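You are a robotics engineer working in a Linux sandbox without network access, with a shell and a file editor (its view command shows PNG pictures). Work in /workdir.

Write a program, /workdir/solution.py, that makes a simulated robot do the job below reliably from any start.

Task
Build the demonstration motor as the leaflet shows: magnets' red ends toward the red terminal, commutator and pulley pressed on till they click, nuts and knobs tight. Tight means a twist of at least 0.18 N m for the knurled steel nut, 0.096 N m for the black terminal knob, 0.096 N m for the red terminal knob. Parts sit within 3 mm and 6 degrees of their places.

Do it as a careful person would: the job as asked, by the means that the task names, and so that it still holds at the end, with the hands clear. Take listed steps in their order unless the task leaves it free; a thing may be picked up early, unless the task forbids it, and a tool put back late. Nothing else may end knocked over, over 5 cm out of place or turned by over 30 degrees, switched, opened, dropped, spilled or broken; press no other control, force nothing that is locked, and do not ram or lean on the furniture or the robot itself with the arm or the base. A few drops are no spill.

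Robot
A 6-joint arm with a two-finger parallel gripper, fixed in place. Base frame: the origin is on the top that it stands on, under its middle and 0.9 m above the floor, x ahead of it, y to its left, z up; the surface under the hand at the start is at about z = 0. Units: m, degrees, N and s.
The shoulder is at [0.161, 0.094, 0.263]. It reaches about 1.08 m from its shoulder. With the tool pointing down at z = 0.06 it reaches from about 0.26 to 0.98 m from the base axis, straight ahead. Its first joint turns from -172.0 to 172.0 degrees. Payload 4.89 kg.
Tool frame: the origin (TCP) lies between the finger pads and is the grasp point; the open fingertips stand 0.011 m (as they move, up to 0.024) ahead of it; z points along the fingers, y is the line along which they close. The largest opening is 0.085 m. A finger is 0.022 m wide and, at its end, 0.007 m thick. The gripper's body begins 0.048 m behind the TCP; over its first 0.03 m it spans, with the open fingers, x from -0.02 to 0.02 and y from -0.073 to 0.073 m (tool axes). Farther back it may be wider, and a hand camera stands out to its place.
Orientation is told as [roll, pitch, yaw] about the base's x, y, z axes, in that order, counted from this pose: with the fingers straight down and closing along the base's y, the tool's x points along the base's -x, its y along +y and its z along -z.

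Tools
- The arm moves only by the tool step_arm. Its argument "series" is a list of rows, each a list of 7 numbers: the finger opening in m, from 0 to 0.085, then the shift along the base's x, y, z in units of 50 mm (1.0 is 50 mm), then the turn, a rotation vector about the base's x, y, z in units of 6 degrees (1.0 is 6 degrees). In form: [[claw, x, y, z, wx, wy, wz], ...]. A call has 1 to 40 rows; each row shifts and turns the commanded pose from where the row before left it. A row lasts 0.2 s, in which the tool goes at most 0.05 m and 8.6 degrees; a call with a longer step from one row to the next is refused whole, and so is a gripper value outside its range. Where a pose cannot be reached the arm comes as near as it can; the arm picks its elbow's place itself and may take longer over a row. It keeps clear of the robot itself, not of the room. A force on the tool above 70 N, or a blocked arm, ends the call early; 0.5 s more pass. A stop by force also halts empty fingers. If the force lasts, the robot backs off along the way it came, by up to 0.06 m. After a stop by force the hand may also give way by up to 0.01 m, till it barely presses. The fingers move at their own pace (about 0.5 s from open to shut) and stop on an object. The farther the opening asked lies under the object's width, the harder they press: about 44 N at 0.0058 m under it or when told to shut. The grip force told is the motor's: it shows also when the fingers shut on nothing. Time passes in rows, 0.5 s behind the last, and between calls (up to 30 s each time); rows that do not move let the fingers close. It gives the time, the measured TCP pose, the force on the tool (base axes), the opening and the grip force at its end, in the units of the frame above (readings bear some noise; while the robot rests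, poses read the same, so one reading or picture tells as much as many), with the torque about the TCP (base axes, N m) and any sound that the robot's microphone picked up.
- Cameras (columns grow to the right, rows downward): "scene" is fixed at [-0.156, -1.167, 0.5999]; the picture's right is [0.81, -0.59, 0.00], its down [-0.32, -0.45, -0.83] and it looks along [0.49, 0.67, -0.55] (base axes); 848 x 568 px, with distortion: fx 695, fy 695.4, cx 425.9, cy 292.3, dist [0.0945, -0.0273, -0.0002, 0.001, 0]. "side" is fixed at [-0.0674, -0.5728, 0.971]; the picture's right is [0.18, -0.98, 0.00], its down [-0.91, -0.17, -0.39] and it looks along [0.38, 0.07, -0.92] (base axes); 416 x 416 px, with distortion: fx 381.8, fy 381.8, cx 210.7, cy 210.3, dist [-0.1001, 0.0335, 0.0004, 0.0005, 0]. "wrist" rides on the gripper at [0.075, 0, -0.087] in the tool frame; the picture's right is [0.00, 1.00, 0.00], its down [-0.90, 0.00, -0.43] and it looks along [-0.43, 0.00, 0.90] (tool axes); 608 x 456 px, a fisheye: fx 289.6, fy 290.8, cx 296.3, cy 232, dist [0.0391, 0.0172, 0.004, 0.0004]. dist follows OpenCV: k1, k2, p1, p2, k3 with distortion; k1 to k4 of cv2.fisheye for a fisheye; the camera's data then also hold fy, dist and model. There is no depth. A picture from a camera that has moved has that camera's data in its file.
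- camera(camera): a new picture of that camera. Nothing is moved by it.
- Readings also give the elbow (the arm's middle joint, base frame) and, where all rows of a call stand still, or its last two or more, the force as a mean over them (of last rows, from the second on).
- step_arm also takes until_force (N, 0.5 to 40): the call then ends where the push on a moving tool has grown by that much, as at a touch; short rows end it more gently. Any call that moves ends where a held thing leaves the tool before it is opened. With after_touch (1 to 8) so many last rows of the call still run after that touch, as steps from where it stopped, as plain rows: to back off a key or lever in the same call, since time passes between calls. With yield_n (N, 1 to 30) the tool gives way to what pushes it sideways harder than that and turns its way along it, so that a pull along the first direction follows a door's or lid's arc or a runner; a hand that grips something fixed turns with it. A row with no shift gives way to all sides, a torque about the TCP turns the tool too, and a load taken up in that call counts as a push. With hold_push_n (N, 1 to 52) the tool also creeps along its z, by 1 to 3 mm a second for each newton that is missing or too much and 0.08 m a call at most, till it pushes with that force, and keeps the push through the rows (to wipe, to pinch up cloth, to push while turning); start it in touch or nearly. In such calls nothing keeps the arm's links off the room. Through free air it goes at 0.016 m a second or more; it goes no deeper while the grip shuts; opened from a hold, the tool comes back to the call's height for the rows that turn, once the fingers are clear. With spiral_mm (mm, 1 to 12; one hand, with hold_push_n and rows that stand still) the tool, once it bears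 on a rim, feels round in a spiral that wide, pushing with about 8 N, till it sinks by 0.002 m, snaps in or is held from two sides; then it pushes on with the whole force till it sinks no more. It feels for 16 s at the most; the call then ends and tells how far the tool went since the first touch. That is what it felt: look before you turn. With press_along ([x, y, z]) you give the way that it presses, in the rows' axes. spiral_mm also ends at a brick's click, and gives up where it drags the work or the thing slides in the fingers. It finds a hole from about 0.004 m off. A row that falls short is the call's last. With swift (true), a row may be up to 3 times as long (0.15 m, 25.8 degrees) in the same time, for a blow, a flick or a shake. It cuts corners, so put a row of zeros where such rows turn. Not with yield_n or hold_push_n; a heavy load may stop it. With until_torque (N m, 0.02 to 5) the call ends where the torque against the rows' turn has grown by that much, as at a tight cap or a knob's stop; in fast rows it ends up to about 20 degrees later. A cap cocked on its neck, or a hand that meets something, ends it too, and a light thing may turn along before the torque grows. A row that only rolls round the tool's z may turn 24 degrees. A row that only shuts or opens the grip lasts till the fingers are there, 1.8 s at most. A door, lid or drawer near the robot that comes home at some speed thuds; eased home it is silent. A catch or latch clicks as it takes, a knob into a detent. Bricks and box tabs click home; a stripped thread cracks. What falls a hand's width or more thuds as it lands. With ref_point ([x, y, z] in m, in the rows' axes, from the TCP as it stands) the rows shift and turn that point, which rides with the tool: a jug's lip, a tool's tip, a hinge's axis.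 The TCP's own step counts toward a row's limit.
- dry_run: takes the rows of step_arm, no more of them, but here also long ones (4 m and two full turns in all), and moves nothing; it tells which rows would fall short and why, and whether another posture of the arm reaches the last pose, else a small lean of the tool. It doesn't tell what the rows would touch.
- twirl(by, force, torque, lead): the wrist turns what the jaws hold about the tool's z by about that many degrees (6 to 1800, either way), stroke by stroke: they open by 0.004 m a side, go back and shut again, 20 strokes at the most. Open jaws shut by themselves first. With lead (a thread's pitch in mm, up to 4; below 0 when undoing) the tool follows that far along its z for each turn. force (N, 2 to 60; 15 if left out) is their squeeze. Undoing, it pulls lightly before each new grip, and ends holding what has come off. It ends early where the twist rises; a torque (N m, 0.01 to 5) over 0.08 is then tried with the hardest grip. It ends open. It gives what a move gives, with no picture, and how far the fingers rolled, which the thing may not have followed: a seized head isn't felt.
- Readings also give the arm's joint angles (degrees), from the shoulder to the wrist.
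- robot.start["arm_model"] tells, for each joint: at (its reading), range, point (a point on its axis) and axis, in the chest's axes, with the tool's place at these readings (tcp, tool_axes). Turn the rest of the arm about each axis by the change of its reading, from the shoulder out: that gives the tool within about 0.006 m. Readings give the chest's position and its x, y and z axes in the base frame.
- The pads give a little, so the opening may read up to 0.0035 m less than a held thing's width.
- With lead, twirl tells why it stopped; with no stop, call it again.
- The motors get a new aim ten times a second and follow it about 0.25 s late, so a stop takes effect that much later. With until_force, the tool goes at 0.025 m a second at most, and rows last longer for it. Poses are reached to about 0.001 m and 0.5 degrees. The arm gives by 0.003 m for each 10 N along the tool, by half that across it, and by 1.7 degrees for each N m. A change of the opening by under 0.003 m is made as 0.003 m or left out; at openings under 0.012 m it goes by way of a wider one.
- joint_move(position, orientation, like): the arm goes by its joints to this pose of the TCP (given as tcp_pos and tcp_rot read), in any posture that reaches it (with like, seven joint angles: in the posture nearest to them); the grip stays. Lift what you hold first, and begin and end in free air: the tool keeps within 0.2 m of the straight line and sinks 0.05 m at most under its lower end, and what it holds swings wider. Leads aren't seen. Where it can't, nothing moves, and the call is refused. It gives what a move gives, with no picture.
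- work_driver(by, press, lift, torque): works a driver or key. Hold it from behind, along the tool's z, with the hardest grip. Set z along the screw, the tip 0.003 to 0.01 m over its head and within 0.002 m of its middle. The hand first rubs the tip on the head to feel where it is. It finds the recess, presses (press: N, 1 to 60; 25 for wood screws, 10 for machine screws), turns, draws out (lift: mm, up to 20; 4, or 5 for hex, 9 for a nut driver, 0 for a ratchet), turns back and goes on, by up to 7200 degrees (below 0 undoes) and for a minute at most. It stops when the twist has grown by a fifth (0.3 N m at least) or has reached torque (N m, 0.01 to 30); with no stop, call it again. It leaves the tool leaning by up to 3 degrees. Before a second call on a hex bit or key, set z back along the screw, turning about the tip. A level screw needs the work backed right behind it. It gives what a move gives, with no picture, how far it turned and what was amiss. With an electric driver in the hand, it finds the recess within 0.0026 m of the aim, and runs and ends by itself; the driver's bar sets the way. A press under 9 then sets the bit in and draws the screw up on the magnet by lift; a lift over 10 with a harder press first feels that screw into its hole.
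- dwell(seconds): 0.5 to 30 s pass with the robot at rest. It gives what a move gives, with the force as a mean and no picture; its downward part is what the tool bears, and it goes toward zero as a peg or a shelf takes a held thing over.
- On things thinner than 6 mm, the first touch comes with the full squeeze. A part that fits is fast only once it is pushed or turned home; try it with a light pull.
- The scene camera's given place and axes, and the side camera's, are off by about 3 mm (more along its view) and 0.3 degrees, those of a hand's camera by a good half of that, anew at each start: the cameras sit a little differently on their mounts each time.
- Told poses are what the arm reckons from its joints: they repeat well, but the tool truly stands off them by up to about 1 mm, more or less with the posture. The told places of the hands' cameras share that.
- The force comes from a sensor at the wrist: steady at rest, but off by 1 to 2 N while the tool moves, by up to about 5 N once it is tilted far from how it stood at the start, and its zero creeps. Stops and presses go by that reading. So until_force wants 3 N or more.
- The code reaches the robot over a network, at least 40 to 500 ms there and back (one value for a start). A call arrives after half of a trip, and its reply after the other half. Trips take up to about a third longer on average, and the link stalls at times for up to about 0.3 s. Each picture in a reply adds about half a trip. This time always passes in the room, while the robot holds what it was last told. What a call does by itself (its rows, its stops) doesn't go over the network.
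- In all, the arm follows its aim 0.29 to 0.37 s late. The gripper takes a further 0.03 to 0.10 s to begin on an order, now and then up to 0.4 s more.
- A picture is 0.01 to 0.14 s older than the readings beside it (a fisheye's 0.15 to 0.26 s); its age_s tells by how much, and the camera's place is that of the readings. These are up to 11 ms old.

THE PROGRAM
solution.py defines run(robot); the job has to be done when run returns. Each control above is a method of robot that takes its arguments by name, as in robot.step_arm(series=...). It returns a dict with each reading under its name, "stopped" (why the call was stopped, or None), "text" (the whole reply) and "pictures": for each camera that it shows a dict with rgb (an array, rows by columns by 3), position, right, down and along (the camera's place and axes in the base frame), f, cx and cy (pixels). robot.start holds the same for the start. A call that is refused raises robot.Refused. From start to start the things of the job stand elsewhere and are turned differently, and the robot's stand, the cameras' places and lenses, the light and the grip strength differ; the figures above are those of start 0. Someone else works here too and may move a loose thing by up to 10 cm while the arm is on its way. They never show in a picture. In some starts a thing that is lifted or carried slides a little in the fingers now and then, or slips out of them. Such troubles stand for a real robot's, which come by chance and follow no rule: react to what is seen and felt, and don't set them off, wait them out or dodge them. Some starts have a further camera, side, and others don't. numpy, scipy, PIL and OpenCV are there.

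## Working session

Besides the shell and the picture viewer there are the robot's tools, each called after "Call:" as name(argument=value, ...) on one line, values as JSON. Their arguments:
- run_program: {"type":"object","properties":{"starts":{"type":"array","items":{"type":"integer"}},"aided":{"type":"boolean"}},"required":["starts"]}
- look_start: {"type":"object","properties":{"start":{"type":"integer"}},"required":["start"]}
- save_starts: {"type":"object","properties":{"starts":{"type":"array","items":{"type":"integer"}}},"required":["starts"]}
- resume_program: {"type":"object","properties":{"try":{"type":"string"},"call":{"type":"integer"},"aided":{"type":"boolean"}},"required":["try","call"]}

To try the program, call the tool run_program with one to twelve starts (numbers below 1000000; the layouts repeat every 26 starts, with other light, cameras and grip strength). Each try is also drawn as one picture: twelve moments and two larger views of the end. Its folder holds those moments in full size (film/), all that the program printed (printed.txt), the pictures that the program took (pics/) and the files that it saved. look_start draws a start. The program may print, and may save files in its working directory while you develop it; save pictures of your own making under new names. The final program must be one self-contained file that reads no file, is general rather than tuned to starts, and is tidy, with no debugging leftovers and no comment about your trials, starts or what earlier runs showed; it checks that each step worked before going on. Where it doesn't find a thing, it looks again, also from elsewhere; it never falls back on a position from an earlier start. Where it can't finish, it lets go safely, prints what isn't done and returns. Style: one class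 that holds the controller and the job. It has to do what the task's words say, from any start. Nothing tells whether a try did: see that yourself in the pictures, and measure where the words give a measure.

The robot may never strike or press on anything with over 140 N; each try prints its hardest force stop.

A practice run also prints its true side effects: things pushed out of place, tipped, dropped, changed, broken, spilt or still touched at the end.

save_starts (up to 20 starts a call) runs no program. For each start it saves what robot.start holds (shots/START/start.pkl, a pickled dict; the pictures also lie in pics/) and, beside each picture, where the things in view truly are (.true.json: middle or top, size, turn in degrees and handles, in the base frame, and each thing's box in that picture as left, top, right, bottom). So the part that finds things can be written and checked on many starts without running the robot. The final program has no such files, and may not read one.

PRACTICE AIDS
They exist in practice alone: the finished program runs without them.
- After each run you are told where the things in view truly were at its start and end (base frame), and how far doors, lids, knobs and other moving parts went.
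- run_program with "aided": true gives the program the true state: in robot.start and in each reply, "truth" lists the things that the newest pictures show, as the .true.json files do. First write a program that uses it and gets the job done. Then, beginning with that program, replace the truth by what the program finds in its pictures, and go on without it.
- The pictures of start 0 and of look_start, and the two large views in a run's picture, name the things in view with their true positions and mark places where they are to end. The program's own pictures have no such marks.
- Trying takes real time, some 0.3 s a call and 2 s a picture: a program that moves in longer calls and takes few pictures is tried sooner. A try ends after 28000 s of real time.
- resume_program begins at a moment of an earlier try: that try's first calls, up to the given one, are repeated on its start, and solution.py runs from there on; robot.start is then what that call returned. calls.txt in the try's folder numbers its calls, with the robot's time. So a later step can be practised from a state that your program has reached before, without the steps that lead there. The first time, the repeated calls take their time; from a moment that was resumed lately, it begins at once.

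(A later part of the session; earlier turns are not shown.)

```bash
cd /workdir/dev; ls -la; wc -l hdr* p*.py; cat hdr*; cat p1_geom.py
```

```text
total 3636
drwxr-xr-x 2 agent agent    4096 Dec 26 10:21 .
drwxr-xr-x 7 agent agent    4096 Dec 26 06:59 ..
-rw-r--r-- 1 agent agent    1197 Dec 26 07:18 base.pkl
-rw-r--r-- 1 agent agent    3382 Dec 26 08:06 cal.pkl
-rw-r--r-- 1 agent agent    1575 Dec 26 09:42 data.py
-rw-r--r-- 1 agent agent    4393 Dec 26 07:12 dimfit.py
-rw-r--r-- 1 agent agent     346 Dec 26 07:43 e1.py
-rw-r--r-- 1 agent agent    1451 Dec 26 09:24 e10.py
-rw-r--r-- 1 agent agent     605 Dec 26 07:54 e2.py
-rw-r--r-- 1 agent agent     282 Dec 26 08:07 e3.py
-rw-r--r-- 1 agent agent     461 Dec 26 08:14 e4.py
-rw-r--r-- 1 agent agent     741 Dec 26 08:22 e5.py
-rw-r--r-- 1 agent agent     468 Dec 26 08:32 e6.py
-rw-r--r-- 1 agent agent     846 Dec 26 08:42 e7.py
-rw-r--r-- 1 agent agent     921 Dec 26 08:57 e8.py
-rw-r--r-- 1 agent agent     998 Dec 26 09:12 e9.py
-rw-r--r-- 1 agent agent    8254 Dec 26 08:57 exp0.py
-rw-r--r-- 1 agent agent     941 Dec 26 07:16 fitb2.py
-rw-r--r-- 1 agent agent    1579 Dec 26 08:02 fitb3.py
-rw-r--r-- 1 agent agent    1577 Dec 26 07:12 fitbase.py
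-rw-r--r-- 1 agent agent     767 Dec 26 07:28 fitobs.py
-rw-r--r-- 1 agent agent    1128 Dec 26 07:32 fitobs2.py
-rw-r--r-- 1 agent agent    1871 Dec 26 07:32 fitobs3.py
-rw-r--r-- 1 agent agent    1214 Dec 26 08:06 fitpaint.py
-rw-r--r-- 1 agent agent    3561 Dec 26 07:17 fitparts.py
-rw-r--r-- 1 agent agent    9244 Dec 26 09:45 furn.pkl
-rw-r--r-- 1 agent agent     822 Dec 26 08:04 gmm.py
-rw-r--r-- 1 agent agent     584 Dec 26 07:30 handchk.py
-rw-r--r-- 1 agent agent     228 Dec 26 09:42 hdr.py
-rw-r--r-- 1 agent agent    3266 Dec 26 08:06 label.py
-rw-r--r-- 1 agent agent     255 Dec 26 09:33 lib.py
-rw-r--r-- 1 agent agent     103 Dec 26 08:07 mke.sh
-rw-r--r-- 1 agent agent     441 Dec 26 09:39 mos2.py
-rw-r--r-- 1 agent agent     974 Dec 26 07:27 mosaic.py
-rw-r--r-- 1 agent agent    9941 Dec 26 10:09 p1_geom.py
-rw-r--r-- 1 agent agent   10797 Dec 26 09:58 p2_models.py
-rw-r--r-- 1 agent agent   16106 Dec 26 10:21 p3_vision.py
-rw-r--r-- 1 agent agent    8337 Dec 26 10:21 p4_arm.py
-rw-r--r-- 1 agent agent   15312 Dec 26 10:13 p4b_find.py
-rw-r--r-- 1 agent agent    5697 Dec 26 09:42 p4b_old.py
-rw-r--r-- 1 agent agent    8491 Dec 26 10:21 p5_job.py
-rw-r--r-- 1 agent agent    1755 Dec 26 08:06 paints.txt
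-rw-r--r-- 1 agent agent    1412 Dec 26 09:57 pul.py
-rw-r--r-- 1 agent agent 3395787 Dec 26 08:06 samples.pkl
-rw-r--r-- 1 agent agent     917 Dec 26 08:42 showfit.py
-rw-r--r-- 1 agent agent    1390 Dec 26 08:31 slide.py
-rw-r--r-- 1 agent agent    2949 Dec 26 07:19 survey0.py
-rw-r--r-- 1 agent agent    2213 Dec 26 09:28 t.py
-rw-r--r-- 1 agent agent     669 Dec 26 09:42 tb.py
-rw-r--r-- 1 agent agent     761 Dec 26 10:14 tb2.py
-rw-r--r-- 1 agent agent    1539 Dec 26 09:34 tf.py
-rw-r--r-- 1 agent agent    2918 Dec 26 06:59 tl.py
-rw-r--r-- 1 agent agent    1465 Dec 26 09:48 tp.py
-rw-r--r-- 1 agent agent     679 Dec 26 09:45 tp2.py
-rw-r--r-- 1 agent agent     768 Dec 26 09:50 tp3.py
-rw-r--r-- 1 agent agent     838 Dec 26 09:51 tp4.py
-rw-r--r-- 1 agent agent     587 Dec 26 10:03 tp5.py
-rw-r--r-- 1 agent agent     513 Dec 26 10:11 tp6.py
-rw-r--r-- 1 agent agent     629 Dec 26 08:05 yel.py
    9 hdr.py
  242 p1_geom.py
  180 p2_models.py
  290 p3_vision.py
  161 p4_arm.py
  271 p4b_find.py
  102 p4b_old.py
  165 p5_job.py
   17 pul.py
 1437 total
from collections import namedtuple
from functools import cached_property, lru_cache
from itertools import product

import cv2
import numpy as np
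from scipy.spatial import ConvexHull
from scipy.spatial.transform import Rotation

MM = 0.001
UP = np.array([0.0, 0.0, 1.0])


# ---------------------------------------------------------------- poses

def frame(place=(0, 0, 0), turn=(0, 0, 0)):
    """4 x 4 pose from a place and a rotation vector in degrees."""
    pose = np.eye(4)
    pose[:3, :3] = cv2.Rodrigues(np.radians(np.asarray(turn, float)))[0]
    pose[:3, 3] = place
    return pose


def flat(x=0.0, y=0.0, z=0.0, yaw=0.0):
    return frame((x, y, z), (0, 0, yaw))


def inverse(pose):
    return np.linalg.inv(pose)


def apply(pose, points):
    return np.asarray(points, float) @ pose[:3, :3].T + pose[:3, 3]


def shifted(pose, by):
    moved = pose.copy()
    moved[:3, 3] += by
    return moved


def turned(pose, turn, about):
    """The pose turned by a rotation vector (degrees) about a point."""
    return frame(about, turn) @ frame(-np.asarray(about, float)) @ pose


def tipped(axis):
    """The least turn that brings z onto this axis."""
    return frame(turn=unit(np.cross(UP, axis) + [1e-9, 0, 0]) * np.degrees(np.arccos(np.clip(axis[2], -1, 1))))


def turn_between(a, b):
    return Rotation.from_matrix(b[:3, :3] @ a[:3, :3].T).as_rotvec(degrees=True)


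def yaw_of(pose):
    return np.degrees(np.arctan2(pose[1, 0], pose[0, 0]))


def tilt_of(pose):
    return np.degrees(np.arccos(np.clip(pose[2, 2], -1, 1)))


def wrapped(angle):
    return (angle + 180) % 360 - 180


def dot(a, b):
    return np.einsum("...i,...i", a, b)


def norm(v):
    return np.sqrt(dot(v, v))


def unit(v):
    return v / (norm(v)[..., None] + 1e-15)


def sphere(count):
    """Directions spread evenly over the sphere."""
    k = np.arange(count) + 0.5
    z = 1 - 2 * k / count
    a = k * np.pi * (3 - np.sqrt(5))
    return np.c_[np.sqrt(1 - z * z) * np.cos(a), np.sqrt(1 - z * z) * np.sin(a), z]


# ---------------------------------------------------------------- shapes (drawn in mm)

Prism = namedtuple("Prism", "outline low high paint cap pose")


def prism(outline, low, high, paint, cap=None, at=(0, 0, 0), turn=(0, 0, 0)):
    return Prism(np.asarray(outline, float) * MM, low * MM, high * MM, paint, cap or paint,
                 frame(np.asarray(at) * MM, turn))


def rod(diameter, low, high, paint, sides=24, **where):
    a = np.arange(sides) * 2 * np.pi / sides
    return prism(np.c_[np.cos(a), np.sin(a)] * diameter / 2, low, high, paint, **where)


def block(length, width, low, high, paint, **where):
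    corners = np.array([[1, 1], [-1, 1], [-1, -1], [1, -1]]) * [length / 2, width / 2]
    return prism(corners, low, high, paint, **where)


def spot(diameter, height, paint, facing=1, **where):
    """A round mark on a face that looks up (or down)."""
    low, high = sorted((height - 0.5 * facing, height + 0.1 * facing))
    return rod(diameter, low, high, paint, sides=16, **where)


def fence(length, width, wall, low, high, paint, at=(0, 0, 0), yaw=0.0):
    """Four walls round a pocket of this inner size."""
    place = flat(*at, yaw)
    walls = []
    for side in (1, -1):
        walls.append(block(wall, width + 2 * wall, low, high, paint, turn=(0, 0, yaw),
                           at=apply(place, (side * (length + wall) / 2, 0, 0))))
        walls.append(block(length + wall, wall, low, high - 0.05, paint, turn=(0, 0, yaw),
                           at=apply(place, (0, side * (width + wall) / 2, 0))))
    return walls


class Solid:
    """Convex pieces, each given by its bounding planes."""

    def __init__(self, hulls):
        self.hulls = hulls
        self.planes = np.vstack(hulls)
        self.first_plane = np.cumsum([0] + [len(hull) for hull in hulls[:-1]])

    def piece_distances(self, points):
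        return np.maximum.reduceat(points @ self.planes[:, :3].T + self.planes[:, 3], self.first_plane, axis=1)

    def distance(self, points):
        """Lower bound of each point's distance from the body; negative inside."""
        return self.piece_distances(points).min(1)

    def hides(self, points, eye, owner=None):
        """Which of the points the body hides from the eye; a point's own piece doesn't count."""
        if not len(points):
            return np.zeros(0, bool)
        height = points @ self.planes[:, :3].T + self.planes[:, 3] + 0.3 * MM
        climb = (eye - points) @ self.planes[:, :3].T
        crossing = -height / np.where(np.abs(climb) < 1e-9, 1e-9, climb)
        falling = climb <= -1e-9
        enter = np.maximum.reduceat(np.where(falling, crossing, 0.0), self.first_plane, axis=1)
        leave = np.minimum.reduceat(np.where(falling, 1.0, crossing), self.first_plane, axis=1)
        through = np.maximum(enter, 0) < np.minimum(leave, 1)
        if owner is not None:
            through[np.arange(len(points)), owner] = False
        return through.any(1)


class Shape(Solid):
    """A rigid body made of prisms, with samples of its edges and of its painted faces."""

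    def __init__(self, prisms, step=1.5):
        super().__init__([self.bounding_planes(p) for p in prisms])
        self.prisms = prisms
        self.corners = [apply(p.pose, [(*xy, z) for xy in p.outline for z in (p.low, p.high)]) for p in prisms]
        self.centres = np.array([corners.mean(0) for corners in self.corners])
        self.radii = np.array([norm(corners - corners.mean(0)).max() for corners in self.corners])
        self.edges = self.outer([self.edge_samples(p, step * MM) for p in prisms])
        self.faces = self.outer([self.face_samples(p, step * MM) for p in prisms])
        self.few_edges, self.few_faces = self.some(self.edges, 150), self.some(self.faces, 200)
        self.points = np.vstack(self.corners)
        self.probes = np.vstack([self.points, self.few_faces["point"]])
        self.low, self.high = self.points.min(0), self.points.max(0)
        self.middle = (self.low + self.high) / 2
        self.radius = norm(self.points - self.middle).max()

    @staticmethod
    def bounding_planes(p):
        hull = ConvexHull(p.outline).equations
        normals = np.vstack([np.c_[hull[:, :2], np.zeros(len(hull))], UP, -UP]) @ p.pose[:3, :3].T
        return np.c_[normals, np.r_[hull[:, 2], -p.high, p.low] - normals @ p.pose[:3, 3]]

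    @staticmethod
    def spread(length, step):
        count = max(1, int(round(length / step)))
        return (np.arange(count) + 0.5) / count

    @classmethod
    def edge_samples(cls, p, step):
        corners = np.c_[p.outline, np.zeros(len(p.outline))]
        sides = np.roll(corners, -1, 0) - corners
        outward = unit(np.cross(sides, UP))
        rows = []
        for i, (corner, side) in enumerate(zip(corners, sides)):
            for start, run, left, right in ((corner + p.high * UP, side, outward[i], UP),
                                            (corner + p.low * UP, side, outward[i], -UP),
                                            (corner + p.low * UP, (p.high - p.low) * UP, outward[i - 1], outward[i])):
                t = cls.spread(norm(run), step)
                rows += [np.r_[start + k * run, run / len(t), left, right] for k in t]
        rows = np.array(rows)
        turn = p.pose[:3, :3].T
        return dict(point=apply(p.pose, rows[:, :3]), run=rows[:, 3:6] @ turn,
                    left=rows[:, 6:9] @ turn, right=rows[:, 9:] @ turn)

    @classmethod
    def face_samples(cls, p, step):
        corners = np.c_[p.outline, np.zeros(len(p.outline))]
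        points, areas, paints = [], [], []
        heights = p.low + (p.high - p.low) * cls.spread(p.high - p.low, step)
        for corner, side in zip(corners, np.roll(corners, -1, 0) - corners):
            t = cls.spread(norm(side), step)
            points += [corner + k * side + z * UP for k in t for z in heights]
            count = len(t) * len(heights)
            areas += [np.cross(side, UP) * (p.high - p.low) / count] * count
            paints += [p.paint] * count
        low, size = p.outline.min(0), np.ptp(p.outline, axis=0)
        contour = (p.outline / MM).astype(np.float32)
        grid = [low + size * (a, b) for a in cls.spread(size[0], step) for b in cls.spread(size[1], step)]
        grid = [g for g in grid if cv2.pointPolygonTest(contour, tuple(g / MM), False) > 0]
        for z, facing in ((p.high, 1), (p.low, -1)):
            points += [np.r_[g, z] for g in grid]
            areas += [facing * UP * cv2.contourArea(contour) * MM * MM / len(grid)] * len(grid)
            paints += [p.cap] * len(grid)
        return dict(point=apply(p.pose, points), area=np.array(areas) @ p.pose[:3, :3].T, paint=np.array(paints))

    def outer(self, samples):
        """Joins the prisms' samples and drops those that lie inside another prism."""
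        owner = np.concatenate([np.full(len(s["point"]), i) for i, s in enumerate(samples)])
        joined = {key: np.concatenate([s[key] for s in samples]) for key in samples[0]}
        depth = self.piece_distances(joined["point"])
        depth[np.arange(len(owner)), owner] = 1
        keep = depth.min(1) > -0.02 * MM
        return {key: value[keep] for key, value in dict(joined, owner=owner).items()}

    @staticmethod
    def some(samples, count):
        picked = np.random.default_rng(0).permutation(len(samples["point"]))[:count]
        return {key: value[picked] for key, value in samples.items()}

    def drawn_edges(self, eye):
        """Indices of the edge samples that show as an outline or a crease from the eye."""
        e = self.edges
        sight = eye - e["point"]
        left, right = dot(sight, e["left"]) > 0, dot(sight, e["right"]) > 0
        sharp = dot(e["left"], e["right"]) < 0.85
        drawn = np.flatnonzero((left != right) | (sharp & left & right))
        return drawn[~self.hides(e["point"][drawn], eye, e["owner"][drawn])]

    def shown_faces(self, eye):
        """Indices of the face samples that show from the eye."""
        f = self.faces
        facing = np.flatnonzero(dot(eye - f["point"], f["area"]) > 0)
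        return facing[~self.hides(f["point"][facing], eye, f["owner"][facing])]
```

```bash
cd /workdir/dev; cat p2_models.py
```

```text
# ---------------------------------------------------------------- the kit and the bench (mm)

TABLE, WOOD, PAPER, GREEN, BRASS, YELLOW, COPPER, RED, BLUE, IRON, STEEL, WHITE, CREAM, DARK, ANY = range(15)

PLATE = 20.0
BRUSH_ANGLE = 50.0
BRUSH_PLACES = [side * 58 * np.array([np.cos(np.radians(BRUSH_ANGLE)), np.sin(np.radians(BRUSH_ANGLE))])
                for side in (1, -1)]


def base_prisms():
    """The base: x runs toward the red terminal, y away from the terminals."""
    prisms = [block(229, 135, 5, PLATE, GREEN), rod(26.2, PLATE - 1, PLATE + 6.2, GREEN), spot(20.8, PLATE + 6.2, GREEN)]
    for side, brush_place in zip((1, -1), BRUSH_PLACES):
        prisms += fence(17.6, 39.4, 2.2, PLATE - 1, PLATE + 6.2, GREEN, at=(side * 29, 0, 0))
        prisms += fence(56.6, 25.5, 2.2, PLATE - 1, PLATE + 22.2, GREEN, at=(side * 74, 0, 0))
        prisms += fence(19.4, 19.4, 2.2, PLATE - 1, PLATE + 10.2, GREEN, at=(*brush_place, 0), yaw=BRUSH_ANGLE)
        prisms += [block(57.7, 26.7, PLATE - 1, PLATE + 18, GREEN, at=(side * 74, 0, 0)),
                   rod(5.6, PLATE - 1, PLATE + 101.5, STEEL, sides=12, at=(0, side * 52, 0)),
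                   rod(13.4, PLATE - 1, PLATE + 7.8, BRASS, at=(side * 96, -48, 0)),
                   rod(4, PLATE, PLATE + 19.7, BRASS, sides=12, at=(side * 96, -48, 0)),
                   block(14, 14, PLATE - 1, PLATE + 0.1, RED if side > 0 else DARK, at=(side * 76, -54, 0))]
    return prisms


def shoe_prisms():
    hollow = [(-8 + 4 * (1 - (y / 13) ** 2), y) for y in np.linspace(13, -13, 7)]
    return [prism([(8, -18), (8, 18), (-8, 18)] + hollow + [(-8, -18)], 0, 46, IRON)]


ALONG_X, ALONG_Y, ALONG_Z = np.eye(3)
HALF_TURNS = {"x": (180, 0, 0), "y": (0, 180, 0), "z": (0, 0, 180)}


class Kind:
    """A sort of thing. Its frame has the origin in the middle of its underside and z up as it is meant to stand.

    paints: those that give it away in a picture.
    same: the half turns that leave it looking the same; "round" for any turn about z.
    pinches: (width, point between the fingers, line along which they close; None for any line round z).
    """

    def __init__(self, name, prisms, paints, same=(), pinches=(), count=1, step=1.5):
        self.name, self.paints, self.count = name, paints, count
        self.shape = Shape(prisms, step)
        self.pinches = [(width * MM, np.array(point) * MM, line) for width, point, line in pinches]
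        self.round = "round" in same
        half_turns = {axis: turned(np.eye(4), turn, self.shape.middle) for axis, turn in HALF_TURNS.items()}
        self.flips = [np.eye(4)] + [half_turns[axis] for axis in same if axis in half_turns]
        self.lookalikes = [np.eye(4)]
        for flip in half_turns.values():
            if all(self.angle_between(flip, other) > 90 for other in self.lookalikes):
                self.lookalikes.append(flip)
        faces = self.shape.faces
        painted = np.isin(faces["paint"], paints)
        self.heart = np.average(faces["point"][painted], 0, norm(faces["area"][painted]))
        self.girth = np.median(faces["point"][painted].std(0))

    @cached_property
    def rests(self):
        """The poses in which it can lie on a level top, each with its middle over the origin; upright first."""
        shape = self.shape
        volumes = [cv2.contourArea((p.outline / MM).astype(np.float32)) * (p.high - p.low) for p in shape.prisms]
        weight, faces = np.average(shape.centres, 0, volumes), ConvexHull(shape.points).equations
        feet = weight - (faces[:, :3] @ weight + faces[:, 3])[:, None] * faces[:, :3]
        stable = faces[(feet @ faces[:, :3].T + faces[:, 3]).max(1) < 0.005 * MM]
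        ups = [UP]
        for up in -stable[np.argsort(stable[:, 2]), :3]:
            up = np.array([norm(up[:2]), 0, up[2]]) if self.round else up
            alike = [flip[:3, :3] @ up for flip in self.flips]
            if all(abs(a[2] - b[2]) > 0.1 if self.round else a @ b < 0.97 for a in alike for b in ups):
                ups.append(up)
        poses = [inverse(tipped(up)) @ frame(-shape.middle) for up in ups]
        return [shifted(pose, -UP * apply(pose, shape.points)[:, 2].min()) for pose in poses]

    def tilt(self, pose):
        return min(tilt_of(pose @ flip) for flip in self.flips)

    def angle_between(self, a, b):
        """The least turn, in degrees, that makes the thing at one pose look as at the other."""
        turns = [a[:3, :3].T @ b[:3, :3] @ flip[:3, :3] for flip in self.flips]
        return np.degrees(np.arccos(np.clip(max(t[2, 2] if self.round else (t.trace() - 1) / 2 for t in turns), -1, 1)))


def knob_kind(name, paint):
    return Kind(name, [rod(20, 0, 17, paint), spot(6, 0, DARK, facing=-1)], [paint], ["round"], [(20, (0, 0, 11), None)])


BASE = Kind("base", base_prisms(), [GREEN], step=3)
LEAFLET = Kind("leaflet", [block(424, 3, 0, 297, PAPER, at=(0, 1.5, 0), turn=(-29, 0, 0))], [PAPER], count=2, step=8)
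PLAIN_TRAY = Kind("tray", [block(131, 279, 0, 9, WOOD), rod(16, 8, 25, WOOD, at=(36, 106, 0)),
                           spot(8, 25, DARK, at=(36, 106, 0))], [WOOD], step=4)
FITTED_TRAY = Kind("tray with holders",
                   [block(131, 279, 0, 9, WOOD), rod(20, 8, 17, WOOD, at=(-37.6, -55, 0)), spot(13, 17, DARK, at=(-37.6, -55, 0))]
                   + [wall for y in (7.5, 62.5) for wall in fence(19, 19, 2, 8, 19, WOOD, at=(-37.8, y, 0))]
                   + [block(32, 8, 8, 18, WOOD, at=(38, y, 0)) for y in (-28, 28)], [WOOD], step=4)
RACK = Kind("rack", [block(105, 250, 0, 18, WOOD)]
            + [block(34 if x * y > 1000 else 18, 39, 17, 44, ANY, at=(x, y, 0)) for x in (-26, 26) for y in (-93, -31, 31, 93)],
            [WOOD], step=4)
PEDESTAL = Kind("pedestal", [block(290, 365, 0, 104, DARK, at=(25, -38, 0))], [DARK], step=30)

CUP = Kind("bearing cup", [rod(17.7, 0, 20, BRASS), spot(8, 20, BRASS)], [BRASS], ["round"], [(17.7, (0, 0, 14), None)])
SHOE = Kind("pole shoe", shoe_prisms(), [IRON], ["x"],
            [(36, (0, 0, z), ALONG_Y) for z in (34, 23, 12)] + [(16, (0, 0, z), ALONG_X) for z in (34, 12)]
            + [(46, (0, 0, 23), ALONG_Z)], count=2)
MAGNET = Kind("bar magnet", [block(27.5, 21.8, 0, 16, paint, at=(x, 0, 0)) for x, paint in ((13.75, RED), (-13.75, BLUE))],
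              [RED, BLUE], ["x"],
              [(22, (x, 0, 11), ALONG_Y) for x in (0, -12, 12)] + [(55, (0, 0, 8), ALONG_X), (16, (0, 0, 8), ALONG_Z)], count=2)
ROTOR = Kind("rotor", [rod(6, 0, 118, STEEL, sides=12), rod(40.4, 24.5, 40, COPPER), rod(32.2, 20.5, 44.5, COPPER),
                       rod(12, 40, 47.5, WHITE)], [COPPER], ["round"],
             [(6, (0, 0, z), None) for z in (104, 80, 60)] + [(40.4, (0, 0, 32), None)])
COMMUTATOR = Kind("commutator", [rod(22, 0, 16, COPPER), spot(18.6, 16, WHITE), spot(8.6, 16.1, DARK), spot(8, 0, DARK, facing=-1)],
                  [COPPER, WHITE], ["round"], [(21.6, (0, 0, 10), None)])
BRUSH = Kind("brush holder", [block(16, 16, 0, 67, DARK), block(38.8, 5.8, 57, 62, BRASS, at=(-19.4, 0, 0)),
                              block(8, 5, 57, 62, IRON, at=(-42, 0, 0)), rod(7, 66, 69, BRASS, sides=12)], [DARK], [],
             [(16, (0, 0, z), ALONG_Y) for z in (56, 36)] + [(16, (0, 0, 30), ALONG_X)], count=2)
PILLAR = Kind("pillar", [rod(16.1, 0, 78, CREAM), spot(7.5, 78, DARK), spot(7.5, 0, DARK, facing=-1)], [CREAM], ["round", "x"],
              [(15.7, (0, 0, z), None) for z in (66, 39, 12)], count=2)
BRIDGE = Kind("bridge", [block(24, 128, 0, 8, STEEL)]
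              + [spot(size, z, DARK, facing=1 if z else -1, at=(0, y, 0))
                 for size, y in ((12.5, 0), (7, 52), (7, -52)) for z in (8, 0)], [STEEL], ["x", "y", "z"],
              [(24, (0, y, 4), ALONG_X) for y in (0, -20, 20)] + [(8, (0, 20, 4), ALONG_Z)])
BUSH = Kind("flanged bush", [rod(19.8, 7, 18, BRASS), rod(12, 0, 7.5, BRASS), spot(7.6, 18, BRASS), spot(6.5, 0, BRASS, facing=-1)],
            [BRASS], ["round"], [(19.7, (0, 0, 14), None)])
NUT = Kind("knurled nut", [rod(26, 4, 13.5, STEEL), rod(14, 0, 4.5, STEEL), spot(7.2, 13.5, DARK), spot(7.2, 0, DARK, facing=-1)],
           [STEEL, IRON], ["round"], [(25.3, (0, 0, 9), None), (13.5, (0, 0, 6.7), ALONG_Z)], count=2)
PULLEY = Kind("pulley", [rod(35.2, 16.6, 20, YELLOW), rod(35.2, 10.2, 13.6, YELLOW), rod(33, 11, 19, DARK), rod(17.5, 0, 11, DARK)],
              [YELLOW], ["round"], [(35.5, (0, 0, 15), None), (20, (0, 0, 10), ALONG_Z)])
RED_KNOB = knob_kind("red knob", RED)
BLACK_KNOB = knob_kind("black knob", DARK)
PARTS = [BRIDGE, MAGNET, ROTOR, BRUSH, PILLAR, SHOE, PULLEY, NUT, COMMUTATOR, RED_KNOB, BLACK_KNOB, BUSH, CUP]


class Thing:
    """A thing of some kind, or a bare shape, at a pose in the robot's frame."""

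    def __init__(self, what, pose):
        self.kind, self.shape = (what, what.shape) if isinstance(what, Kind) else (None, what)
        self.pose = pose

    @property
    def middle(self):
        return apply(self.pose, self.shape.middle)

    def depth_of(self, points):
        """How far inside the thing each point lies; negative outside."""
        return -self.shape.distance(apply(inverse(self.pose), points))


# ---------------------------------------------------------------- the hand

HAND_DOWN = np.diag([-1.0, 1.0, -1.0, 1.0])
FULLY_OPEN = 0.085


def tip_reach(opening):
    """How far the fingertips stand ahead of the TCP at this opening."""
    return np.sqrt(0.0571 ** 2 - (opening / 2 - 0.0049) ** 2) - 0.0325


@lru_cache(maxsize=None)
def hand_shape(opening_mm, whole=True):
    """The fingers in the tool frame; if whole, with the camera and the last link of the arm."""
    inner, tip = opening_mm / 2, tip_reach(opening_mm * MM) / MM
    wide, back = 60 + 0.12 * opening_mm, -66 - 0.15 * opening_mm
    finger = [([(inner, tip), (inner, tip - 38), (inner + 7, tip - 38), (inner + 7, tip)], 11),
              ([(inner + 6, tip - 4), (inner + 6, tip - 44), (inner + 13.5, tip - 44), (inner + 13.5, tip - 4)], 9),
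              ([(inner + 2, tip - 36), (inner + 2, tip - 50), (inner + 32, tip - 50), (inner + 32, tip - 42),
                (inner + 13.5, tip - 35)], 14),
              ([(inner + 2, tip - 40), (5, -80), (20, -86), (inner + 14, tip - 40)], 20),
              ([(inner + 20, tip - 45), (25, -90), (wide, back - 18), (wide + 2, back), (inner + 33, tip - 45)], 14)]
    prisms = [prism((np.array(outline) * [side, 1])[::side], -half, half, DARK, turn=[120 / 3 ** 0.5] * 3)
              for outline, half in finger for side in (1, -1)]
    prisms.append(block(40, 50, -80, -50, DARK))
    if whole:
        prisms += [rod(77, -160, -80, DARK), rod(88, -295, -159, DARK), block(21, 34, -118, -82, DARK, at=(-45.5, 0, 0)),
                   block(36, 32, -114, -78, DARK, at=(79, 0, 0)), block(30, 20, -128, -98, DARK, at=(50, 0, 0))]
    return Shape(prisms, step=5)
```

```bash
cd /workdir/dev; cat p3_vision.py
```

```text
# ---------------------------------------------------------------- pictures

TABLE_COLOUR = np.array([170.0, 152.0, 126.0])
SHADE_LOW, SHADE_STEP, SHADE_BINS = np.array([2.3, -0.9, -1.9]), np.array([0.15, 0.025, 0.025]), (26, 112, 120)

# For each paint, blobs of (share, three mean tones, their three spreads) once the picture is balanced.
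PAINTS = {
    TABLE: [(0.90, 5.01, 0.11, -0.18, 0.16, 0.020, 0.025), (0.10, 4.67, 0.12, -0.20, 0.19, 0.022, 0.026)],
    WOOD: [(0.51, 4.87, 0.28, -0.42, 0.19, 0.023, 0.041), (0.49, 4.56, 0.31, -0.48, 0.23, 0.027, 0.038)],
    PAPER: [(1.00, 4.98, 0.08, -0.10, 0.21, 0.018, 0.023)],
    GREEN: [(0.89, 4.14, -0.34, -0.18, 0.30, 0.056, 0.032), (0.11, 4.41, -0.16, -0.16, 0.27, 0.109, 0.046)],
    BRASS: [(0.73, 4.24, 0.34, -1.12, 0.20, 0.029, 0.146), (0.16, 3.77, 0.53, -1.32, 0.18, 0.088, 0.189),
            (0.11, 5.24, 0.14, -0.79, 0.17, 0.073, 0.245)],
    YELLOW: [(0.82, 4.60, 0.35, -1.42, 0.15, 0.021, 0.129), (0.18, 4.95, 0.28, -0.89, 0.12, 0.026, 0.077)],
    COPPER: [(0.54, 4.10, 0.76, -0.70, 0.25, 0.045, 0.067), (0.25, 4.15, 0.59, -0.51, 0.47, 0.101, 0.103),
             (0.21, 4.12, 0.35, -0.22, 0.28, 0.115, 0.093)],
    RED: [(0.45, 4.32, 1.13, -0.12, 0.18, 0.099, 0.044), (0.37, 4.88, 0.57, -0.06, 0.28, 0.254, 0.028),
          (0.17, 3.65, 1.04, -0.25, 0.19, 0.179, 0.095)],
    BLUE: [(0.81, 4.40, -0.26, 0.50, 0.34, 0.099, 0.081), (0.19, 5.10, -0.02, 0.14, 0.24, 0.035, 0.066)],
    IRON: [(0.62, 3.80, 0.10, -0.15, 0.33, 0.036, 0.046), (0.30, 4.44, 0.04, -0.00, 0.30, 0.028, 0.035),
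           (0.08, 3.85, 0.27, -0.36, 0.17, 0.041, 0.078)],
    STEEL: [(0.75, 5.06, 0.06, -0.04, 0.19, 0.020, 0.023), (0.16, 5.48, 0.03, -0.02, 0.15, 0.021, 0.025),
            (0.09, 4.46, 0.21, -0.29, 0.18, 0.092, 0.122)],
    WHITE: [(0.66, 5.32, 0.10, -0.17, 0.14, 0.023, 0.026), (0.34, 5.04, 0.13, -0.19, 0.19, 0.026, 0.024)],
    CREAM: [(0.82, 4.84, 0.14, -0.25, 0.19, 0.024, 0.032), (0.18, 4.53, 0.18, -0.30, 0.19, 0.027, 0.037)],
    DARK: [(0.77, 3.49, 0.19, -0.20, 0.29, 0.066, 0.099), (0.23, 3.88, 0.06, -0.04, 0.33, 0.031, 0.039)],
}


def tones(rgb):
    """Brightness, and red and blue against green, all as logarithms."""
    logs = np.log(rgb + 10.0)
    return np.stack([logs.mean(-1), logs[..., 0] - logs[..., 1], logs[..., 2] - logs[..., 1]], -1)


@lru_cache(maxsize=None)
def paint_table():
    """For each paint and shade: from -1, surely another paint, to 1, surely this one."""
    shades = SHADE_LOW + SHADE_STEP * (np.indices(SHADE_BINS).reshape(3, -1).T + 0.5)
    density = np.full((ANY, len(shades)), 1e-3)
    for paint, blobs in PAINTS.items():
        for share, *blob in blobs:
            middle, spread = np.array(blob[:3]), np.array(blob[3:])
            offness = (((shades - middle) / spread) ** 2).sum(1)
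            density[paint] += share / 15.75 / spread.prod() * (1 + offness / 10) ** -6.5
    common = np.full(ANY, 0.02)
    common[[TABLE, WOOD, GREEN, PAPER]] = 0.45, 0.2, 0.1, 0.05
    odds = density / (common @ density + 0.01 - common[:, None] * density)
    return np.vstack([np.clip(np.log(odds) / 2.5, -1, 1), np.zeros(len(shades))]).astype(np.float32)


class View:
    """A picture with its camera. A picture of the hand's camera also knows the tool's pose and opening."""

    def __init__(self, picture, tool=None, opening=FULLY_OPEN):
        self.picture, self.tool, self.opening = picture, tool, opening
        self.smooth = cv2.GaussianBlur(picture["rgb"].astype(np.float32), (0, 0), 0.6)
        self.focal = np.array([picture["f"], picture.get("fy", picture["f"])])
        self.centre = np.array([picture["cx"], picture["cy"]])
        self.lens = np.r_[picture.get("dist", []), np.zeros(5)]
        self.fisheye = picture.get("model") == "fisheye"
        self.size = np.array(self.smooth.shape[1::-1])
        self.shade = None
        self.mount(np.zeros(6))
        self.lit = np.zeros(self.size[::-1], np.uint8)
        self.lit[3:-3, 3:-3] = 1
        if self.fisheye:
            self.lit *= norm(np.indices(self.size).T - self.centre) < 1.06 * self.focal[0]
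        self.clear = self.lit.copy()
        if tool is not None:
            for piece in hand_shape(round(opening / MM), False).corners:
                outline = cv2.convexHull(self.project(apply(tool, piece)).astype(np.int32))
                cv2.fillConvexPoly(self.clear, outline, 0)
                cv2.polylines(self.clear, [outline], True, 0, 11)

    def mount(self, offset):
        """Sets how the camera sits off its told place: a shift and a turn (radians) in its own axes."""
        told = Rotation.from_matrix(np.array([self.picture[k] for k in ("right", "down", "along")]).T)
        self.eye = self.picture["position"] + told.apply(offset[:3])
        self.axes = (told * Rotation.from_rotvec(offset[3:])).as_matrix()

    def project(self, points):
        seen = (points - self.eye) @ self.axes
        x, y, z, k = seen[..., 0], seen[..., 1], seen[..., 2], self.lens
        if self.fisheye:
            radius = np.sqrt(x * x + y * y) + 1e-12
            angle = np.arctan2(radius, z)
            square = angle * angle
            scale = angle / radius * (1 + square * (k[0] + square * (k[1] + square * (k[2] + square * k[3]))))
            x, y = x * scale, y * scale
        else:
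            x, y = (np.clip(v / np.maximum(z, 1e-6), -1.2, 1.2) for v in (x, y))
            square = x * x + y * y
            scale = 1 + square * (k[0] + square * (k[1] + square * k[4])) + 2 * (k[2] * y + k[3] * x)
            x, y = x * scale + k[3] * square, y * scale + k[2] * square
        return np.stack([x * self.focal[0] + self.centre[0], y * self.focal[1] + self.centre[1]], -1)

    def pixel(self, spots):
        """Index of the pixels at these spots; spots outside fall on the border, which is never clear."""
        column, row = (np.clip(spots[..., k] + 0.5, 0, self.size[k] - 1).astype(int) for k in (0, 1))
        return row, column

    def sees(self, points):
        return self.clear[self.pixel(self.project(points))] > 0

    def balance(self, table):
        """Sorts the pixels into shades, given the colour that the table has for this camera."""
        rgb = self.smooth * (TABLE_COLOUR / table).astype(np.float32)
        first = tones(rgb[::4, ::4]) - tones(TABLE_COLOUR)
        bare = (norm(first[..., 1:]) < 0.05) & (self.clear[::4, ::4] > 0)
        if bare.mean() > 0.03:
            usual = np.percentile(first[bare, 0], 70)
            weight = bare * np.exp(3 * np.minimum(first[..., 0] - usual, 0))
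            total, weight = (cv2.GaussianBlur(layer, (0, 0), 9) for layer in (weight * (first[..., 0] - usual), weight))
            light = cv2.resize(usual + total / (weight + 0.01), self.size, interpolation=cv2.INTER_LINEAR)
            rgb = rgb * np.exp(-light[..., None])
        bins = ((tones(rgb) - SHADE_LOW) / SHADE_STEP).astype(int)
        self.shade = np.ravel_multi_index(np.moveaxis(bins, -1, 0), SHADE_BINS, mode="clip").astype(np.int32)
        self.balanced = rgb

    def blockers(self, things, middle, radius):
        """The pieces of these things that may stand between the eye and a ball."""
        sight, hulls = middle - self.eye, []
        for thing in things:
            centres = apply(thing.pose, thing.shape.centres) - self.eye
            along = np.clip(centres @ sight / (sight @ sight), 0, 1)
            near = np.flatnonzero(norm(centres - along[:, None] * sight) < thing.shape.radii + radius)
            hulls += [thing.shape.hulls[k] @ inverse(thing.pose) for k in near]
        return Solid(hulls) if hulls else None

    @cached_property
    def slopes(self):
        """Each pixel's structure tensor, on a scale where 1 is a plain edge."""
        dx, dy = (cv2.Sobel(self.smooth, -1, *order, scale=1 / 8) for order in ((1, 0), (0, 1)))
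        plain = 7 + 0.1 * self.smooth.mean(-1, keepdims=True)
        return np.stack([dot(a, b) for a, b in ((dx, dx), (dx, dy), (dy, dy))], -1) / plain ** 2

    def edges_at(self, spots, normals):
        """How plain an edge with this normal lies at each spot (0 to 1)."""
        xx, xy, yy = np.moveaxis(self.slopes[self.pixel(spots)], -1, 0)
        x, y = np.moveaxis(normals, -1, 0)
        across = np.clip(xx * x * x + 2 * xy * x * y + yy * y * y, 0, xx + yy)
        return np.clip(np.sqrt(across) - np.sqrt(xx + yy - across), 0, 1)

    def edges_near(self, spots, normals, reach):
        """For each spot: how far along its normal the likeliest edge lies, and how plain it is (0 to 1)."""
        steps = np.arange(-reach - 1, reach + 1.01, 0.5)
        line = (spots[:, None] + steps[:, None] * normals[:, None]).astype(np.float32)
        profile = cv2.remap(self.smooth, line[..., 0], line[..., 1], cv2.INTER_CUBIC, borderMode=cv2.BORDER_REPLICATE)
        slope = norm(profile[:, 2:] - profile[:, :-2])
        before, here, after, steps = slope[:, :-2], slope[:, 1:-1], slope[:, 2:], steps[2:-2]
        merit = ((here >= before) & (here > after)) * np.sqrt(here) * np.exp(-(steps / reach) ** 2)
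        best = np.arange(len(spots)), merit.argmax(1)
        bend = np.minimum((before - 2 * here + after)[best], -1e-6)
        offset = steps[best[1]] + np.clip(0.25 * (before - after)[best] / bend, -0.25, 0.25)
        contrast = (here[best] - 2.5) / (5 + 0.1 * profile.mean((1, 2)))
        return offset, np.clip(contrast, 0, 1) * (merit[best] > 0)


class Sighting:
    """One thing in one picture, with whatever may hide it."""

    def __init__(self, thing, view, others=(), held=False):
        self.shape, self.view = thing.shape, view
        self.usable = view.lit if held else view.clear
        fingers = [Thing(hand_shape(round(view.opening / MM), False), view.tool)] if held else []
        self.blockers = view.blockers([*others, *fingers], thing.middle, thing.shape.radius + 5 * MM)

    def open_to_view(self, points):
        spots = self.view.project(points)
        seen = self.usable[self.view.pixel(spots)] > 0
        if self.blockers:
            seen[seen] = ~self.blockers.hides(points[seen], self.view.eye)
        return seen, spots[seen]

    def edges(self, pose, reach):
        """The visible edge samples: place, normal in the picture, length in pixels, offset found, plainness."""
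        drawn = self.shape.drawn_edges(apply(inverse(pose), self.view.eye))
        points = apply(pose, self.shape.edges["point"][drawn])
        seen, spots = self.open_to_view(points)
        if not seen.any():
            return None
        points = points[seen]
        run = self.view.project(points + self.shape.edges["run"][drawn[seen]] @ pose[:3, :3].T) - spots
        normals = unit(run)[:, ::-1] * [1, -1]
        return points, normals, np.minimum(norm(run), 4), *self.view.edges_near(spots, normals, reach)

    def scan(self, pose, poses):
        """A quick measure, for many poses near one, of how plain the edges are where each would put them."""
        found = self.edges(pose, 2.0)
        if found is None:
            return np.zeros(len(poses))
        points, normals, length = (values[::1 + len(values) // 200] for values in found[:3])
        moved = apply(inverse(pose), points) @ poses[:, :3, :3].transpose(0, 2, 1) + poses[:, None, :3, 3]
        return self.view.edges_at(self.view.project(moved), normals) @ length / length.sum()

    def snugness(self, pose):
        """The share of the visible edges that lie right on edges of the picture."""
        found = self.edges(pose, 2.0)
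        if found is None:
            return 0.0
        _, _, length, offset, plain = found
        return length @ (plain * np.exp(-(offset / 0.6) ** 2)) / length.sum()

    def match(self, pose):
        """Sums over the visible edges (length, length borne out) and faces (area, area of the right paint)."""
        found = self.edges(pose, 2.0)
        if found is None:
            return np.zeros(4)
        _, _, length, offset, plain = found
        faces, eye = self.shape.faces, apply(inverse(pose), self.view.eye)
        shown = self.shape.shown_faces(eye)
        seen, spots = self.open_to_view(apply(pose, faces["point"][shown]))
        shown = shown[seen]
        sight = eye - faces["point"][shown]
        area = dot(sight, faces["area"][shown]) / norm(sight) ** 3 * self.view.focal.prod()
        paint = paint_table()[faces["paint"][shown], self.view.shade[self.view.pixel(spots)]]
        return np.array([length.sum(), length @ (plain * np.exp(-(offset / 1.2) ** 2)), area.sum(), area @ paint])


class Outline:
    """A shape's edges just as one picture shows them, to follow the thing closely in later pictures."""

    def __init__(self, sighting, pose):
        shape, eye = sighting.shape, apply(inverse(pose), sighting.view.eye)
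        self.middle, self.radius = shape.middle, shape.radius
        drawn = shape.drawn_edges(eye)
        drawn = drawn[sighting.open_to_view(apply(pose, shape.edges["point"][drawn]))[0]]
        points, normals, _, offset, plain = sighting.edges(pose, 2.0)
        aside = unit(np.cross(shape.edges["point"][drawn] - eye, shape.edges["run"][drawn]))
        pixels = dot(sighting.view.project(points + MM * aside @ pose[:3, :3].T) - sighting.view.project(points), normals)
        keep = (plain > 0.3) & (np.abs(pixels) > 0.2)
        self.edges = dict(point=shape.edges["point"][drawn][keep] + MM * aside[keep] * (offset / pixels)[keep, None],
                          run=shape.edges["run"][drawn][keep])

    def drawn_edges(self, eye):
        return np.arange(len(self.edges["point"]))


def likeness(sightings, pose):
    """How well the pictures bear out the edges (0 to 1) and the paint (-1 to 1) of a thing at this pose."""
    length, borne_out, area, painted = sum((s.match(pose) for s in sightings), np.zeros(4))
    return borne_out / (length + 10), painted / (area + 10)


def fit_edges(sightings, pose, spread, reaches, axes=np.eye(3), mount=None, hinge=None):
    """Moves the pose till the shape's edges lie on those in the pictures.

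    spread: how far it may be off along (mm) and about (degrees) the given axes. reaches: how many pixels far each
    round looks. With mount, the camera's own offset is found too and written into it. The shape turns about its
    middle, or about its point hinge.
    """
    if not sightings:
        return pose
    hinge = sightings[0].shape.middle if hinge is None else hinge
    pivot, start = apply(pose, hinge), pose
    scale = np.r_[np.multiply(spread[:3], MM), np.radians(spread[3:]), np.repeat([2 * MM, 0.005], 3) * (mount is not None)]
    state = np.zeros(12)
    if mount is not None:
        state[6:] = mount / scale[6:]
    for reach in reaches:
        rows, offsets, weights = [], [], []
        for sighting in sightings:
            found, view = sighting.edges(pose, reach), sighting.view
            if found is None:
                continue
            points, normals, length, offset, plain = found
            spots = view.project(points + np.vstack([np.zeros(3), 1e-5 * np.eye(3)])[:, None])
            slope = dot(spots[1:] - spots[0], normals).T / 1e-5
            rows.append(np.c_[slope @ axes, np.cross(points - apply(pose, hinge), slope) @ axes,
                              -slope @ view.axes, -np.cross(points - view.eye, slope) @ view.axes] * scale)
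            offsets.append(offset)
            weights.append(length * plain / 3)
        if not rows:
            break
        rows, offsets, weights = np.vstack(rows), np.concatenate(offsets), np.concatenate(weights)
        step = np.zeros(12)
        for tolerance in (0.8 * reach, 0.5 * reach, 0.3 * reach, 0.3 * reach):
            trust = weights / (1 + ((offsets - rows @ step) / tolerance) ** 2)
            step = np.linalg.solve(rows.T @ (rows * trust[:, None]) + np.eye(12), rows.T @ (trust * offsets) - state)
        state += step
        change = state * scale
        pose = shifted(turned(start, np.degrees(axes @ change[3:6]), pivot), axes @ change[:3])
        if mount is not None:
            mount[:] = change[6:]
            for sighting in sightings:
                sighting.view.mount(mount)
    return pose
```

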